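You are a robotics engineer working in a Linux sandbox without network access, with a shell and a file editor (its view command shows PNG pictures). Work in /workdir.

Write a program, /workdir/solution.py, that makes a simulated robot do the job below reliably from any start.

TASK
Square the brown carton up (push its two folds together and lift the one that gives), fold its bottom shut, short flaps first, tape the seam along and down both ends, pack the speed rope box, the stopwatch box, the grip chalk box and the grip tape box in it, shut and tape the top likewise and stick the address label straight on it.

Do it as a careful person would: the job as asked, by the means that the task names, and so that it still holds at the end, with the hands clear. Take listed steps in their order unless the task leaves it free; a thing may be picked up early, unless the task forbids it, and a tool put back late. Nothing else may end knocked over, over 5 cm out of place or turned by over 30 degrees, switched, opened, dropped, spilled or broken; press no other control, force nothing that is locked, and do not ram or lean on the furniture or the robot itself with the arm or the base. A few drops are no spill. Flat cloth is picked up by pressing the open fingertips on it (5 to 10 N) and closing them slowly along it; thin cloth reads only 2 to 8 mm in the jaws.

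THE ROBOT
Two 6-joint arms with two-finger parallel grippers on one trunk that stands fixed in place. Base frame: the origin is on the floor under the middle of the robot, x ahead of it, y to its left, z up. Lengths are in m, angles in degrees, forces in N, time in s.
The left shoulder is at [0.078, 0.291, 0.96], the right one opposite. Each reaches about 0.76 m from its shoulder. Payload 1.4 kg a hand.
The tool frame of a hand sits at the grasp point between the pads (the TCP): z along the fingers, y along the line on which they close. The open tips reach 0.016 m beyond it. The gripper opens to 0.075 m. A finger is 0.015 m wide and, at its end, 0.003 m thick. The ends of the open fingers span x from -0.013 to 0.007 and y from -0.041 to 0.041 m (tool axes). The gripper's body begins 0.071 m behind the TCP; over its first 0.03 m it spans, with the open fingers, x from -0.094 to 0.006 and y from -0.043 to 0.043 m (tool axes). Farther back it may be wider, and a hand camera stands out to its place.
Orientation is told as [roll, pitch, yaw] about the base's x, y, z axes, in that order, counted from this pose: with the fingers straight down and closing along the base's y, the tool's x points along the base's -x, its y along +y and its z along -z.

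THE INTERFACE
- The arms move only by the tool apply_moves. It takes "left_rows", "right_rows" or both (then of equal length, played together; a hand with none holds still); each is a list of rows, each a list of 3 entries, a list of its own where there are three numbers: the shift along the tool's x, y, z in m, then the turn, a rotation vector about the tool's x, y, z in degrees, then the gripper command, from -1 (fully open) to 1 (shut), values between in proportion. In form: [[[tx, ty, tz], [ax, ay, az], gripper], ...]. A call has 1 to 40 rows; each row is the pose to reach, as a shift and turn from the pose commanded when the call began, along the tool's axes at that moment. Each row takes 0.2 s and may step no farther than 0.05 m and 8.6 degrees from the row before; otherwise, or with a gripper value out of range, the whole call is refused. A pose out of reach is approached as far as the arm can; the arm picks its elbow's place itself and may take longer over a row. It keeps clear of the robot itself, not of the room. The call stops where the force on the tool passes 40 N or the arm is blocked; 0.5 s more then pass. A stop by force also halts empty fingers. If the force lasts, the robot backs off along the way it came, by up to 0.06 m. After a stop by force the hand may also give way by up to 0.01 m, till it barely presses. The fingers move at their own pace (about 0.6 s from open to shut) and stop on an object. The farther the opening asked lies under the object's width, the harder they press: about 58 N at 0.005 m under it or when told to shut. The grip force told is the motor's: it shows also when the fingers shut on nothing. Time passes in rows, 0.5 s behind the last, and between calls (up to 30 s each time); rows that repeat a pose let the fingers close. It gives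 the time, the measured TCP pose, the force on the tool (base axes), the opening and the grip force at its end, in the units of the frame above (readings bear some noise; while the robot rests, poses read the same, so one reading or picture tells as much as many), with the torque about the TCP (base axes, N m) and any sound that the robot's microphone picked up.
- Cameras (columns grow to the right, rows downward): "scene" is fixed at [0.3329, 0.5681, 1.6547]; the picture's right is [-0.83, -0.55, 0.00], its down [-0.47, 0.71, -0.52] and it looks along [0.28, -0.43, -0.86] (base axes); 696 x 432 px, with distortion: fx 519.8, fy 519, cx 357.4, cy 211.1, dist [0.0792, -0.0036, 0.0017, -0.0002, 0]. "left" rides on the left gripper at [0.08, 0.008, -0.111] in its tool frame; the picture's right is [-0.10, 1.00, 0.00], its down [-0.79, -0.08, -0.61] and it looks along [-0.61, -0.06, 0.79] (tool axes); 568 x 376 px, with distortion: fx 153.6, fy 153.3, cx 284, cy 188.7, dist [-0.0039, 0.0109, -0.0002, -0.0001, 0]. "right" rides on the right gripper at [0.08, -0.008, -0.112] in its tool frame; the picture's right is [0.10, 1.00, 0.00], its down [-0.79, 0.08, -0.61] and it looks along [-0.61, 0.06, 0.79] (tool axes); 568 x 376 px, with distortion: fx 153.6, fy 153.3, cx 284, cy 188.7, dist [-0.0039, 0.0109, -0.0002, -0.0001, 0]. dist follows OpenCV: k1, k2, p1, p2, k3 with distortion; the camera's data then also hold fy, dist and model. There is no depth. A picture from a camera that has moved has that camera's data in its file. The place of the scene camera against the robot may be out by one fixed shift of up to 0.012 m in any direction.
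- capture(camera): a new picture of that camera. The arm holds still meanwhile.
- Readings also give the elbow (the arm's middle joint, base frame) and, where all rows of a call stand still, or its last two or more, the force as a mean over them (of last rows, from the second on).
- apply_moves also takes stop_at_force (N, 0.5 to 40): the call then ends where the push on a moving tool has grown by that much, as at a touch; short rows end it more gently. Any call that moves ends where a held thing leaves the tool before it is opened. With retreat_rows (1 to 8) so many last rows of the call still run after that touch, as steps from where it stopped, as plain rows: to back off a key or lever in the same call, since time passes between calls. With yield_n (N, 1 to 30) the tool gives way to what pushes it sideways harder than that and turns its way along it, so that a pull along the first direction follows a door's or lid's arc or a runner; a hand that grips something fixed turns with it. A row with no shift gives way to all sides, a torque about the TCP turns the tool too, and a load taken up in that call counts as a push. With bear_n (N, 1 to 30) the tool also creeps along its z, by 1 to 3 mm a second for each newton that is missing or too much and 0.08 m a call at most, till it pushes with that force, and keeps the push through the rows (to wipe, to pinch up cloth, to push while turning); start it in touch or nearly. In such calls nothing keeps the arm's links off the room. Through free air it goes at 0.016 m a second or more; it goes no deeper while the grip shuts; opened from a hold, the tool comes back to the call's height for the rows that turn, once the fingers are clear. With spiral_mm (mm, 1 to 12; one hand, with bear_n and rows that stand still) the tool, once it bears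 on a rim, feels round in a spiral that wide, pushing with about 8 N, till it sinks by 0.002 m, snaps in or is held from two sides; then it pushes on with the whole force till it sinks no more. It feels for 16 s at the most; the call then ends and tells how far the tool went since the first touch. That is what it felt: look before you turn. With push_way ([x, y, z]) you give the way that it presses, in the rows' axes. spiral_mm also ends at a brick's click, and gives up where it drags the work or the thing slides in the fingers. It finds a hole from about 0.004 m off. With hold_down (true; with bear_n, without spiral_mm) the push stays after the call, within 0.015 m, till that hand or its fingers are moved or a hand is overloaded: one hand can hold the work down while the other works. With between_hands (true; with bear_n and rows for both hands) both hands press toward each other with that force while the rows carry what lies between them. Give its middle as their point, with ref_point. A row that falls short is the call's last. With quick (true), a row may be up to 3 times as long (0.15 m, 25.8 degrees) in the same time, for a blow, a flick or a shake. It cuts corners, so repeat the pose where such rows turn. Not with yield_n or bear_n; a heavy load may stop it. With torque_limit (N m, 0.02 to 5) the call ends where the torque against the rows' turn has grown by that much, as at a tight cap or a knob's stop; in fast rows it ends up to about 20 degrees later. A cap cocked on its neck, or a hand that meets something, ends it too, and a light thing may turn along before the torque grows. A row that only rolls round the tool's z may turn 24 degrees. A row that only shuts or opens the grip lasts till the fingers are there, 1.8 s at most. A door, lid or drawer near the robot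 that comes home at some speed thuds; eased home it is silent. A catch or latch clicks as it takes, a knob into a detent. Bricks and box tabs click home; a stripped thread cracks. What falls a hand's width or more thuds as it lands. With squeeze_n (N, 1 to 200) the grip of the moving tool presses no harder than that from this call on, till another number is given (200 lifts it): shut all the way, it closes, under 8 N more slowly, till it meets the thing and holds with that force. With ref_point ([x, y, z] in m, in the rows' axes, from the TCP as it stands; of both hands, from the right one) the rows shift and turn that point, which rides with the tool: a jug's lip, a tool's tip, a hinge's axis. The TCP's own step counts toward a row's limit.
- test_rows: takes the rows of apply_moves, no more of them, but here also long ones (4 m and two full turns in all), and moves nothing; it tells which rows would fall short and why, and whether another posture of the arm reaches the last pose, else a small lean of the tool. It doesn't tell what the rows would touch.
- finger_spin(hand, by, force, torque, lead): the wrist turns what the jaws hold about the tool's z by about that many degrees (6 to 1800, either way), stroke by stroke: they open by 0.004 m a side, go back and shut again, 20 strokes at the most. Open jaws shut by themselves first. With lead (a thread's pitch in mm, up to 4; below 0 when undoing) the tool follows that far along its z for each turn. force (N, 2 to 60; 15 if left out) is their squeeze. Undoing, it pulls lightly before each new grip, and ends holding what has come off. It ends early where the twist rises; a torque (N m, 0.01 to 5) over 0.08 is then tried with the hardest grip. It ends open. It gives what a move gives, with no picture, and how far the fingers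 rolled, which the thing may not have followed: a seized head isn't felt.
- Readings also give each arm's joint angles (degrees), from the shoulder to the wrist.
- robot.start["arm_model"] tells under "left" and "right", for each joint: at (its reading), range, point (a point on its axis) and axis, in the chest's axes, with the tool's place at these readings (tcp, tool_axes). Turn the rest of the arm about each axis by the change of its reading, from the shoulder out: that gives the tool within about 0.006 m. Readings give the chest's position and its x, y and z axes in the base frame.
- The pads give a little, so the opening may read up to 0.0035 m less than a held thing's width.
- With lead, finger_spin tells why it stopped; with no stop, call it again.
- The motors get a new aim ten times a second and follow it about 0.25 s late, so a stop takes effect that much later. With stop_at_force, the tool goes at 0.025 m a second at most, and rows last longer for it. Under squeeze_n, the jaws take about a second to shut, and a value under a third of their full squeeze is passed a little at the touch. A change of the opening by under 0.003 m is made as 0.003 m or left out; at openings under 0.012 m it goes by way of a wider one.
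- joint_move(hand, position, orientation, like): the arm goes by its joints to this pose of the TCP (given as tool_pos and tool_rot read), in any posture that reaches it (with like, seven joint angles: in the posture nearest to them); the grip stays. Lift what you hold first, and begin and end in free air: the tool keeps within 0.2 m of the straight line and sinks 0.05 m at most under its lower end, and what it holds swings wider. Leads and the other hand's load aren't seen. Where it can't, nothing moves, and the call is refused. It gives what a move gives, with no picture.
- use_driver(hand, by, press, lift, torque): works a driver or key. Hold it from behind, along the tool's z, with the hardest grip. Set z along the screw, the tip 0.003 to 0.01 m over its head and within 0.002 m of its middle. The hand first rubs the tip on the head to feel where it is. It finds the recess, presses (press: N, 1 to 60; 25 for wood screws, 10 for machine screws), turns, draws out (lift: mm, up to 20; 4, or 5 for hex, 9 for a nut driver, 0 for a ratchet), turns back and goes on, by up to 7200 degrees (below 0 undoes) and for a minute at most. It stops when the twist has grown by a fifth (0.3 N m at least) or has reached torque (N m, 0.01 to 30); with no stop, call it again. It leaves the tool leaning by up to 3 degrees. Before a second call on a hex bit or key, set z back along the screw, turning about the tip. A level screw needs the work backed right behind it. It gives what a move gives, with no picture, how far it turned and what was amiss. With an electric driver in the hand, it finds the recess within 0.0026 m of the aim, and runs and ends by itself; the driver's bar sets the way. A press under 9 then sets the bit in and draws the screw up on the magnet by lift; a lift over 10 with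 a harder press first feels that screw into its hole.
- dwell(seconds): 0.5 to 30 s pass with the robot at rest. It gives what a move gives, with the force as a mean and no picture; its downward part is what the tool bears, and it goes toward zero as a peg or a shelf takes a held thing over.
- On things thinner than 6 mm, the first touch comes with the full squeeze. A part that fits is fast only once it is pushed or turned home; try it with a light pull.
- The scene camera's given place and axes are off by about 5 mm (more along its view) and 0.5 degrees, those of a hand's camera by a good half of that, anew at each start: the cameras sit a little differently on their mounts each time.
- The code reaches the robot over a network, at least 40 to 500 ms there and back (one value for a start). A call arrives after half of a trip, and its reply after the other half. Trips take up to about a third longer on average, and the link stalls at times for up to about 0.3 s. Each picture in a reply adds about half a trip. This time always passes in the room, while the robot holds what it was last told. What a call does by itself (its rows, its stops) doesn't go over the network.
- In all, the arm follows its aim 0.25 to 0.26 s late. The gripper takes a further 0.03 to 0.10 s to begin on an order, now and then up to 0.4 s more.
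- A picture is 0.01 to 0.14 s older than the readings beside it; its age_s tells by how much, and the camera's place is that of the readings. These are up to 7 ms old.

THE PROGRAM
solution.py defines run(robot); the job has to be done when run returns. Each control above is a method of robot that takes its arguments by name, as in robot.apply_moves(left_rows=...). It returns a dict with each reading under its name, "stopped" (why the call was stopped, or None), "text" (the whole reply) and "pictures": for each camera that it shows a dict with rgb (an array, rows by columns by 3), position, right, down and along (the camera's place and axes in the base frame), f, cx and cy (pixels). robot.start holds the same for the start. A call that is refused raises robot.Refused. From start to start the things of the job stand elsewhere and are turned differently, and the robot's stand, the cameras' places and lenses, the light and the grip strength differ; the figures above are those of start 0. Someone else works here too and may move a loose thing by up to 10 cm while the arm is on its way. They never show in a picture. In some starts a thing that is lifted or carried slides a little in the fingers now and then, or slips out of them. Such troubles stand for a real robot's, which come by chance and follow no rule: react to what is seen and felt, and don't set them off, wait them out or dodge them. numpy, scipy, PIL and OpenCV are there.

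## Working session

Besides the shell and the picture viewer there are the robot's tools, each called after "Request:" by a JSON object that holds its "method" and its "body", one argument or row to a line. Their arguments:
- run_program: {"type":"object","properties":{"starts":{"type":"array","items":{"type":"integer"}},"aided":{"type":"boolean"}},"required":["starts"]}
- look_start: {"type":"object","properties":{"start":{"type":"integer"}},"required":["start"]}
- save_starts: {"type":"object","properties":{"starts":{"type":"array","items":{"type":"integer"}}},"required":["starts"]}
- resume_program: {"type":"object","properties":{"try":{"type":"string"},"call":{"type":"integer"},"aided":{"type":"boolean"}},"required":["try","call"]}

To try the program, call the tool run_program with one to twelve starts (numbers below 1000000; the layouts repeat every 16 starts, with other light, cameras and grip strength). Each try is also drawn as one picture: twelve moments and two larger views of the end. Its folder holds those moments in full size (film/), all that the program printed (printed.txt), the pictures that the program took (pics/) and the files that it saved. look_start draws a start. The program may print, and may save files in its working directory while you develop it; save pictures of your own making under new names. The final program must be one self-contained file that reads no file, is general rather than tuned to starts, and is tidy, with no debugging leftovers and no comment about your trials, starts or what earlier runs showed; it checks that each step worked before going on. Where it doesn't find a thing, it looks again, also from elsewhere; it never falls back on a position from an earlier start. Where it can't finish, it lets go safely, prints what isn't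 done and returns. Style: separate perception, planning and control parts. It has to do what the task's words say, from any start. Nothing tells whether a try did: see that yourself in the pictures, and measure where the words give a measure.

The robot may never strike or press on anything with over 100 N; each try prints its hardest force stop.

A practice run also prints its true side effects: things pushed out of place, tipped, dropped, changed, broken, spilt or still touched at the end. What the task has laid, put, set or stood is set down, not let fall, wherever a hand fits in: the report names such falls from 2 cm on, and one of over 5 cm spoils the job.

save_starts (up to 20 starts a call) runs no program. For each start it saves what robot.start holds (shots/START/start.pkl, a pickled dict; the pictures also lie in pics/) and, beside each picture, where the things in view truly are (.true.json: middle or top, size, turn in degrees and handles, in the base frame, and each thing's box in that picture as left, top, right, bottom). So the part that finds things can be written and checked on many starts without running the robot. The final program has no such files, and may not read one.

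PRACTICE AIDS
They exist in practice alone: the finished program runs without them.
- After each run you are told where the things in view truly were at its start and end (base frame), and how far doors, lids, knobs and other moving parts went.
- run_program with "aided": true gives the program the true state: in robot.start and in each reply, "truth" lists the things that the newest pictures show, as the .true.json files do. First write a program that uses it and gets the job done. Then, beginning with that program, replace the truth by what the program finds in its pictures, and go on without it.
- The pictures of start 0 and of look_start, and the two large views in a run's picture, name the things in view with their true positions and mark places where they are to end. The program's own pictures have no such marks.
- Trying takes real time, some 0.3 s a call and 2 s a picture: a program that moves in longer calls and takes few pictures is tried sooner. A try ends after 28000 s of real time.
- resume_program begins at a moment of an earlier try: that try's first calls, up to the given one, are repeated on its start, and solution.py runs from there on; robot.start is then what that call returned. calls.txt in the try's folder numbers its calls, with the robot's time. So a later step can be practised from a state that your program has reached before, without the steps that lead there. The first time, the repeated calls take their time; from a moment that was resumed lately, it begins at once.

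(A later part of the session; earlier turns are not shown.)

```bash
cd /workdir; ls; wc -l dev/src/*.py dev/*.py
```

```text
dev
pics
runs
shots
solution.py
start0
v
   253 dev/src/00_geometry.py
   261 dev/src/05_models.py
   274 dev/src/08_seeing.py
   170 dev/src/10_calibration.py
   288 dev/src/20_gestures.py
   203 dev/src/30_control.py
    22 dev/src/60_job.py
    27 dev/an1.py
    18 dev/an10.py
    30 dev/an11.py
    19 dev/an12.py
    18 dev/an13.py
    15 dev/an14.py
    35 dev/an15.py
    21 dev/an16.py
    32 dev/an17.py
    19 dev/an18.py
    21 dev/an19.py
    16 dev/an2.py
    31 dev/an20.py
    31 dev/an21.py
    14 dev/an22.py
    12 dev/an23.py
    14 dev/an24.py
    17 dev/an25.py
    10 dev/an26.py
    15 dev/an27.py
     6 dev/an28.py
    37 dev/an29.py
    68 dev/an3.py
    11 dev/an30.py
    15 dev/an31.py
    37 dev/an4.py
    14 dev/an5.py
    18 dev/an6.py
    20 dev/an7.py
    14 dev/an8.py
    25 dev/an9.py
    10 dev/b1.py
     6 dev/b10.py
     7 dev/b11.py
    14 dev/b12.py
     9 dev/b13.py
    18 dev/b14.py
     6 dev/b15.py
    13 dev/b16.py
     6 dev/b2.py
    26 dev/b3.py
     9 dev/b4.py
     8 dev/b5.py
    14 dev/b6.py
    17 dev/b7.py
     8 dev/b8.py
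    26 dev/b9.py
   155 dev/dk.py
    45 dev/e1.py
   145 dev/fl.py
     6 dev/h1.py
     8 dev/hist.py
    17 dev/kin0.py
   134 dev/kit.py
    31 dev/mock.py
    29 dev/sv.py
     8 dev/t.py
  2926 total
```

```bash
cd /workdir; cat dev/src/00_geometry.py dev/src/05_models.py
```

```text
import contextlib
import copy
import itertools
import math
import re

import cv2
import numpy as np
from scipy.spatial.transform import Rotation

# =====================================================================================
# Geometry: rotations, the arms' kinematics, cameras
# =====================================================================================

HANDS = ("left", "right")
OTHER, SIDE = {"left": "right", "right": "left"}, {"left": -1, "right": 1}
X, Y, Z = np.eye(3)
FREE = np.zeros(3)
SHUT, WIDE, TIP = 0.0, 0.075, 0.016 * Z
FINGERS_DOWN = np.diag([-1.0, 1.0, -1.0])


class Failed(Exception):
    """A step that could not be done or confirmed."""


def vec(*values):
    return np.array(values, float)


def unit(v):
    return np.asarray(v, float) / np.linalg.norm(v)


def wrap(angle, period=360.0):
    return (angle + period / 2) % period - period / 2


def cosd(angle):
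    return math.cos(math.radians(angle))


def sind(angle):
    return math.sin(math.radians(angle))


def atand(y, x):
    return math.degrees(math.atan2(y, x))


def rx(a):
    c, s = cosd(a), sind(a)
    return np.array([[1, 0, 0], [0, c, -s], [0, s, c]])


def ry(a):
    c, s = cosd(a), sind(a)
    return np.array([[c, 0, s], [0, 1, 0], [-s, 0, c]])


def rz(a):
    c, s = cosd(a), sind(a)
    return np.array([[c, -s, 0], [s, c, 0], [0, 0, 1]])


def rotation(rotvec):
    return cv2.Rodrigues(np.radians(np.asarray(rotvec, float)))[0]


def rotvec(R):
    return Rotation.from_matrix(R).as_rotvec(degrees=True)


def from_rpy(roll, pitch, yaw):
    return rz(yaw) @ ry(pitch) @ rx(roll) @ FINGERS_DOWN


def to_rpy(R):
    return Rotation.from_matrix(R @ FINGERS_DOWN).as_euler("xyz", degrees=True)


def axes(z, x):
    """The rotation with this z axis whose x axis lies nearest to x."""
    z = unit(z)
    x = unit(np.asarray(x, float) - z * np.dot(x, z))
    return np.column_stack([x, np.cross(z, x), z])


class Pose:
    """A rigid frame: position p and rotation R."""

    def __init__(self, p, R=np.eye(3)):
        self.p, self.R = np.array(p, float), np.array(R, float)

    def __matmul__(self, other):
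        return Pose(self.p + self.R @ other.p, self.R @ other.R)

    def __add__(self, shift):
        return Pose(self.p + shift, self.R)

    def __sub__(self, shift):
        return Pose(self.p - shift, self.R)

    def inverse(self):
        return Pose(-self.R.T @ self.p, self.R.T)

    def at(self, *point):
        """Local points (one as three numbers, or an array of them) in the outer frame."""
        return self.p + np.asarray(point[0] if len(point) == 1 else point, float) @ self.R.T

    def local(self, points):
        return (np.asarray(points, float) - self.p) @ self.R

    def blend(self, other, t):
        return Pose(self.p + t * (other.p - self.p), self.R @ rotation(t * rotvec(self.R.T @ other.R)))

    def gap(self, other):
        """Distance and angle to another pose."""
        return np.linalg.norm(other.p - self.p), np.linalg.norm(rotvec(self.R.T @ other.R))

    @property
    def yaw(self):
        return atand(self.R[1, 0], self.R[0, 0])


class Arm:
    """Kinematics of one arm, with its calibration. Joint vectors are in degrees: true angles, or readings of them."""

    LOW = vec(-148, -88, 17, -88, 2, -118)
    HIGH = vec(173, 118, 175, 88, 178, 118)
    UPPER, FORE, WRIST = 0.264, vec(-0.06, 0, 0.245), 0.074
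    TOOL = vec(0.044, 0, 0.1663)
    FLEX = vec(0.035, 0.035, 0.04, 0.55, 0.7, 0.5)  # degrees for each N m that the motors do not notice

    def __init__(self, name):
        self.name = name
        self.side = SIDE[name]
        self.base = self.nominal_base = Pose((0.06, -0.3 * self.side, 0.96))
        self.offsets = np.zeros(6)
        self.mount = self.nominal_mount = None

    def chain(self, angles, base=None):
        """Shoulder, elbow and the two wrist points, and the tool's pose."""
        s, base = self.side, base or self.base
        R = base.R @ rz(s * angles[0])
        shoulder = base.p + 0.02 * R[:, 0]
        R = R @ ry(angles[1])
        elbow = shoulder + self.UPPER * R[:, 2]
        R = R @ ry(angles[2])
        wrist = elbow + R @ self.FORE
        R = R @ ry(angles[3])
        cuff = wrist + self.WRIST * R[:, 2]
        R = R @ rx(s * (angles[4] - 90)) @ rz(s * angles[5])
        return np.array([shoulder, elbow, wrist, cuff]), Pose(cuff + R @ self.TOOL, R)

    def tool(self, angles):
        return self.chain(angles)[1]

    def nominal(self, readings):
        """The pose that the robot tells at these readings."""
        return self.chain(readings, self.nominal_base)[1]

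    def solve(self, pose):
        """The angles of the elbow-up posture at this pose, or None if it is too far."""
        s = self.side
        w = self.base.local(pose.p - pose.R @ self.TOOL)
        turn = atand(w[1], w[0])
        M = rz(-turn) @ self.base.R.T @ pose.R
        swing, pitch = atand(-M[1, 2], math.hypot(M[0, 2], M[2, 2])), atand(M[0, 2], M[2, 2])
        N = (ry(pitch) @ rx(swing)).T @ M
        r = math.hypot(w[0], w[1]) - 0.02 - self.WRIST * sind(pitch)
        z = w[2] - self.WRIST * cosd(pitch)
        fore = math.hypot(*self.FORE)
        c = (r * r + z * z - self.UPPER ** 2 - fore ** 2) / (2 * self.UPPER * fore)
        if abs(c) > 1:
            return None
        bend = math.degrees(math.acos(c))
        lift = atand(r, z) - atand(fore * sind(bend), self.UPPER + fore * cosd(bend))
        elbow = bend - atand(self.FORE[0], self.FORE[2])
        return vec(s * turn, lift, elbow, wrap(pitch - lift - elbow), 90 + s * swing, s * atand(N[1, 0], N[0, 0]))

    def jacobian(self, angles):
        """Motion of the tool (linear, angular) for a radian of each joint."""
        (shoulder, elbow, wrist, cuff), tool = self.chain(angles)
        pitch = self.base.R @ rz(self.side * angles[0])[:, 1]
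        swing = np.cross(pitch, unit(cuff - wrist))
        points = np.array([self.base.p, shoulder, elbow, wrist, cuff, cuff])
        turns = np.array([self.side * Z, pitch, pitch, pitch, self.side * swing, self.side * tool.R[:, 2]])
        return np.hstack([np.cross(turns, tool.p - points), turns]).T

    def weight(self, angles):
        """The torques with which the motors bear the arm itself."""
        joints, tool = self.chain(angles)
        points = np.vstack([(joints[1:] + joints[:-1]) / 2, joints[3], tool.at(-0.035, 0, -0.1)])
        wrenches = vec(11.8, 8.8, 4.4, 3.4, 7.4)[:, None] * np.hstack([np.tile(Z, (5, 1)), np.cross(points - tool.p, Z)])
        return np.r_[0, np.triu(self.jacobian(angles).T[1:] @ wrenches.T).sum(1)]

    def margin(self, angles):
        """Degrees left to the nearest joint limit, or the like to the trunk; negative if out of reach."""
        if angles is None:
            return -99.0
        joints, tool = self.chain(angles)
        points = np.vstack([joints[2:], tool.at([(0.08, 0, -0.125), (-0.06, 0.03, -0.09), (-0.06, -0.03, -0.09)])])
        points[:, 1] = abs(points[:, 1])
        trunk = np.linalg.norm(np.maximum(points - (0.103, 0.267, 0.83), 0), axis=1) - (0.11, 0.101, 0.085, 0.115, 0.115)
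        readings = angles - self.offsets
        return min((readings - self.LOW).min(), (self.HIGH - readings).min(), 300 * trunk.min())

    def reaches(self, pose):
        return self.margin(self.solve(pose))

    def eased(self, pose, margin=3.0):
        """The pose, leaning about the fingertips toward the shoulder as little as it takes to be within reach."""
        across, tips = unit(np.cross(pose.p - self.base.p, Z)), pose.at(TIP)
        for lean in range(0, 41, 2):
            R = rotation(lean * across) @ pose.R
            if self.reaches(Pose(tips - R @ TIP, R)) >= margin:
                return Pose(tips - R @ TIP, R)
        return pose


class Camera:
    """The pose and the lens with which a picture was taken."""

    def __init__(self, picture):
        u, _, v = np.linalg.svd(np.column_stack([picture["right"], picture["down"], picture["along"]]))
        self.pose = Pose(picture["position"], u @ v)
        self.K = np.array([[picture["f"], 0, picture["cx"]], [0, picture.get("fy", picture["f"]), picture["cy"]], [0, 0, 1]])
        self.dist = np.array(picture.get("dist", [0] * 5), float)

    def project(self, points):
        """Pixels of these points; those far off the camera's axis come out far off the picture."""
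        c = self.pose.local(points)
        ahead = c[..., 2] > 0.35 * np.linalg.norm(c, axis=-1)
        x, y = np.moveaxis(c[..., :2] / np.where(ahead, c[..., 2], 1.0)[..., None], -1, 0)
        k1, k2, p1, p2, k3 = self.dist
        r = x * x + y * y
        gain = 1 + r * (k1 + r * (k2 + r * k3))
        u = x * gain + 2 * p1 * x * y + p2 * (r + 2 * x * x)
        v = y * gain + p1 * (r + 2 * y * y) + 2 * p2 * x * y
        pixels = np.stack([u * self.K[0, 0] + self.K[0, 2], v * self.K[1, 1] + self.K[1, 2]], -1)
        return np.where(ahead[..., None], pixels, -1e4)

    def bearings(self, pixels):
        """Unit rays of these pixels in the camera's own frame."""
        points = np.asarray(pixels, float).reshape(-1, 1, 2)
        n = cv2.undistortPointsIter(points, self.K, self.dist, None, None, (3, 40, 1e-7)).reshape(-1, 2)
        rays = np.column_stack([n, np.ones(len(n))])
        return rays / np.linalg.norm(rays, axis=1, keepdims=True)

    def on_level(self, pixels, z):
        rays = self.bearings(pixels) @ self.pose.R.T
        return self.pose.p + rays * ((z - self.pose.p[2]) / rays[:, 2])[:, None]


# =====================================================================================
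# Models: the shapes of the things, and of the robot among them
# =====================================================================================

TABLE, MAT = 0.72, 0.722
MAT_SIZE = vec(0.30, 0.42, 0.002)
CORNERS = np.array([(x, y, z) for x in (-1, 1) for y in (-1, 1) for z in (-1, 1)], float)
EDGES = np.array([(a, b) for b in range(8) for a in range(b) if abs(CORNERS[a] - CORNERS[b]).sum() == 2])


class Block:
    """A cuboid of one material."""

    def __init__(self, pose, size, material=None):
        self.pose, self.half, self.material = pose, np.asarray(size, float) / 2, material

    def corners(self):
        return self.pose.at(CORNERS * self.half)

    def lines(self):
        return self.corners()[EDGES]

    def inner_points(self, step):
        counts = np.maximum(1, np.round(2 * self.half / step)).astype(int)
        grid = np.meshgrid(*[(2 * np.arange(n) + 1) / n - 1 for n in counts])
        return self.pose.at(np.stack(grid, -1).reshape(-1, 3) * self.half)


class Disc(Block):
    """A cylinder about its z axis."""

    RIM = np.array([(cosd(a), sind(a), 1) for a in range(0, 361, 20)])

    def lines(self):
        rim = self.pose.at(self.RIM * self.half)
        return np.stack([rim[:-1], rim[1:]], 1)

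    def inner_points(self, step):
        points = super().inner_points(step)
        return points[np.linalg.norm(self.pose.local(points)[:, :2], axis=1) < self.half[0]]


class Blocks:
    """Many blocks, arranged for measuring distances and casting rays."""

    def __init__(self, blocks):
        self.R = np.array([b.pose.R for b in blocks]).reshape(-1, 3, 3)
        self.p = np.array([b.pose.p for b in blocks]).reshape(-1, 1, 3)
        self.half = np.array([b.half for b in blocks]).reshape(-1, 1, 3)
        self.round = np.array([isinstance(b, Disc) for b in blocks], bool)

    def distances(self, points):
        """From each block (rows) to each point (columns); negative inside."""
        local = (points - self.p) @ self.R
        local[self.round, :, 0] = np.linalg.norm(local[self.round, :, :2], axis=-1)
        local[self.round, :, 1] = 0
        beyond = abs(local) - self.half
        return np.linalg.norm(np.maximum(beyond, 0), axis=-1) + np.minimum(beyond.max(-1), 0)

    def hits(self, origin, rays):
        """How far along each unit ray (columns) each block (rows) begins."""
        o, d = (origin - self.p) @ self.R, rays @ self.R + 1e-12
        near, far = (-np.sign(d) * self.half - o) / d, (np.sign(d) * self.half - o) / d
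        for k in np.flatnonzero(self.round):
            a, b = (d[k, :, :2] ** 2).sum(1), d[k, :, :2] @ o[k, 0, :2]
            square = b * b - a * ((o[k, 0, :2] ** 2).sum() - self.half[k, 0, 0] ** 2)
            root = np.sign(square) * np.sqrt(abs(square))
            near[k, :, :2], far[k, :, :2] = ((-b - root) / a)[:, None], ((-b + root) / a)[:, None]
        near, far = near.max(-1), far.min(-1)
        return np.where((near < far) & (near > 0), near, np.inf)


class Thing:
    """Something with a pose; its blocks follow from that."""

    SUPPORT = 0.3  # the share of its edges that pictures must show for it to count as found

    def __init__(self, pose):
        self.pose = pose

    def but(self, **changes):
        other = copy.copy(self)
        other.__dict__.update(changes)
        return other

    def varied(self, x, y, yaw):
        return self.but(pose=Pose(self.pose.p + (x, y, 0), rz(yaw) @ self.pose.R))

    def put(self, x, y, yaw):
        return self.varied(x - self.pose.p[0], y - self.pose.p[1], yaw - self.pose.yaw)

    def hull(self):
        """Blocks that cover all of it."""
        return self.blocks()

    def marks(self):
        """Blocks whose colours it shows from every side."""
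        return self.blocks()


class Mat(Thing):
    SUPPORT = 0.2

    def blocks(self):
        return [Block(self.pose, MAT_SIZE, "mat")]


class Box(Thing):
    """One of the goods. Its size is given as it lies: length, width, height."""

    KINDS = {"speed rope box": ("orange", vec(0.15, 0.048, 0.036)), "grip chalk box": ("green", vec(0.07, 0.052, 0.036)),
             "grip tape box": ("purple", vec(0.09, 0.046, 0.034)), "stopwatch box": ("blue", vec(0.085, 0.056, 0.028))}

    def __init__(self, name, pose):
        super().__init__(pose)
        self.name = name
        self.colour, self.size = self.KINDS[name]

    def blocks(self):
        return [Block(self.pose, self.size, self.colour)]


class Gun(Thing):
    """The tape gun: x from the handle toward the roller, z along the axis of its roll."""

    HEIGHT = TABLE + 0.029
    ROLLER, CENTRE_OF_MASS, WEIGHT = vec(0.141, -0.05, 0), vec(0.02, 0, -0.005), 4.5
    PARTS = [(Block, (-0.087, -0.0177, -0.001), (0.127, 0.02, 0.028), "red"),
             (Disc, (0.0365, 0.01, -0.001), (0.108, 0.108, 0.048), "tape"),
             (Disc, (0.0365, 0.01, 0.0), (0.07, 0.07, 0.048), "red"),
             (Disc, (0.141, -0.05, -0.003), (0.024, 0.024, 0.05), "dark")]

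    def blocks(self):
        return [kind(self.pose @ Pose(place), size, material) for kind, place, size, material in self.PARTS]

    def hull(self):
        return self.blocks() + [Block(self.pose @ Pose((0.1, -0.02, -0.003), rz(-35)), (0.09, 0.05, 0.052))]


class Label(Thing):
    """The address label: x along its long side."""

    SIZE = vec(0.085, 0.06, 0.0004)

    def blocks(self):
        return [Block(self.pose, self.SIZE, "white")]


class Feeder(Thing):
    """The label feeder with its label: x points away from the side on which the label stands out."""

    SIZE, SUPPORT = vec(0.107, 0.117, 0.073), 0.18

    def label(self):
        return Label(self.pose @ Pose((-0.045, 0, self.SIZE[2] / 2 + 0.001)))

    def blocks(self):
        return [Block(self.pose, self.SIZE, "dark")] + self.label().blocks()

    def marks(self):
        return [Block(self.pose @ Pose((-0.05, 0, -0.012)), (0.004, 0.115, 0.048), "dark")] + self.label().blocks()


class Placard(Thing):
    """The leaning sheet with the instructions, seen from the middle of its foot. It is known by its brown drawings."""

    DRAWINGS = [(0.153, 0.22), (0.05, 0.228), (-0.052, 0.23), (-0.152, 0.23), (0.153, 0.138), (0.053, 0.14), (-0.05, 0.13),
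                (0.11, 0.052), (-0.1, 0.046)]

    def blocks(self):
        return [Block(self.pose @ Pose(FREE, ry(30)) @ Pose((0, y, z)), (0.002, 0.05, 0.05), "drawing") for y, z in self.DRAWINGS]

    def hull(self):
        return [Block(self.pose @ Pose(FREE, ry(30)) @ Pose((0.01, 0, 0.152)), (0.03, 0.43, 0.31))]


class Carton(Thing):
    """The carton, seen from the middle of its walls: x along the long walls, z toward the end that is worked on.

    Walls and flaps count 0 (+x, short), 1 (+y, long), 2 (-x, short), 3 (-y, long). `shear` is the angle between the
    walls (90: square); a flap's angle is 0 in line with its wall and 90 when shut."""

    LENGTH, WIDTH, FLAP, BOARD = 0.202, 0.152, 0.075, 0.0037
    HINGE = (0.044, 0.048, 0.044, 0.048)
    WEIGHT = 0.9

    def __init__(self, pose, shear=90.0, upper=(0, 0, 0, 0), lower=(0, 0, 0, 0)):
        super().__init__(pose)
        self.shear, self.upper, self.lower = shear, tuple(upper), tuple(lower)

    @classmethod
    def lying(cls, x, y, yaw, shear):
        """The carton on its long wall, with the flaps of the bottom toward its frame's -y."""
        return cls(Pose((x, y, MAT + 0.002 + cls.WIDTH / 2 * sind(shear)), rz(yaw) @ rx(90)), shear)

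    def hinge(self, wall):
        """The frame of an upper flap's hinge: x along it, y inward, z up the wall."""
        across = vec(cosd(self.shear), sind(self.shear), 0)
        middle = [X * self.LENGTH, across * self.WIDTH, -X * self.LENGTH, -across * self.WIDTH][wall] / 2
        return self.pose @ Pose(middle + Z * self.HINGE[wall], rz([self.shear, 180, 180 + self.shear, 0][wall]))

    def sheared(self, shear, wall):
        """With another shear, and this wall where it is."""
        other = self.but(shear=shear)
        return other.but(pose=self.pose + (self.hinge(wall).p - other.hinge(wall).p))

    def folded(self, angles):
        """With the upper flaps that are named by their walls at these angles."""
        return self.but(upper=tuple(angles.get(wall, angle) for wall, angle in enumerate(self.upper)))

    def outline(self):
        """The corners of all its boards, in its own frame."""
        return self.pose.local(np.vstack([block.corners() for block in self.blocks()]))

    def span(self, wall):
        return self.LENGTH if wall % 2 else self.WIDTH

    def flap(self, wall, angle, end=1):
        turned = Pose(Z * self.HINGE[wall] * (end - 1), ry(90 - 90 * end) @ rx(-angle))
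        return Block(self.hinge(wall) @ turned @ Pose(Z * self.FLAP / 2), (self.span(wall) - 0.008, self.BOARD, self.FLAP), "card")

    def blocks(self):
        walls = [Block(self.hinge(k) @ Pose(-Z * self.HINGE[k]), (self.span(k), self.BOARD, 2 * self.HINGE[k]), "card")
                 for k in range(4)]
        return (walls + [self.flap(k, angle) for k, angle in enumerate(self.upper)]
                + [self.flap(k, angle, -1) for k, angle in enumerate(self.lower)])


TRUNK = Block(Pose((0, 0, 0.75)), (0.2, 0.53, 0.16))
FINGER_BALLS = np.array([(0, 0.001, 0.012, 0.005), (-0.004, 0.003, 0.0, 0.009), (-0.01, 0.005, -0.018, 0.013),
                         (-0.008, 0.009, -0.04, 0.014), (-0.03, 0.009, -0.04, 0.014), (-0.01, 0.013, -0.062, 0.015),
                         (-0.052, 0.013, -0.062, 0.015)])
BODY_BALLS = np.array([(x, y, -0.087, 0.018) for x in (-0.08, -0.044, -0.01) for y in (-0.043, -0.014, 0.014, 0.043)]
                      + [(0.085, y, -0.122, 0.026) for y in (-0.008, 0.008)]
                      + [(-0.044, 0, -0.125, 0.034), (-0.08, 0, -0.165, 0.032), (0.035, 0, -0.125, 0.015)])


def placed(balls, pose):
    """Balls are rows of x, y, z and radius."""
    return np.column_stack([pose.at(balls[:, :3]), balls[:, 3]])


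def arm_balls(arm, angles, opening):
    """Balls that cover the fingers, the hand, the forearm and (the last five) the upper arm."""
    (shoulder, elbow, wrist, cuff), tool = arm.chain(angles)
    finger, steps = FINGER_BALLS + (0, opening / 2, 0, 0), np.linspace(0, 1, 6)[:, None]
    links = np.vstack([cuff, (cuff + wrist) / 2, wrist + steps * (elbow - wrist), elbow + steps[1:] * (shoulder - elbow)])
    return np.vstack([placed(np.vstack([finger, finger * (1, -1, 1, 1), BODY_BALLS]), tool),
                      np.column_stack([links, [0.042] * 8 + [0.05] * 5])])


def thing_balls(thing):
    """Balls that about cover a thing."""
    rows = []
    for block in thing.hull():
        radius = max(block.half.min(), 0.012)
        points = block.inner_points(1.5 * radius)
        rows.append(np.column_stack([points, np.full(len(points), radius if block.half.min() > 0.005 else 0.005)]))
    return np.vstack(rows)
```

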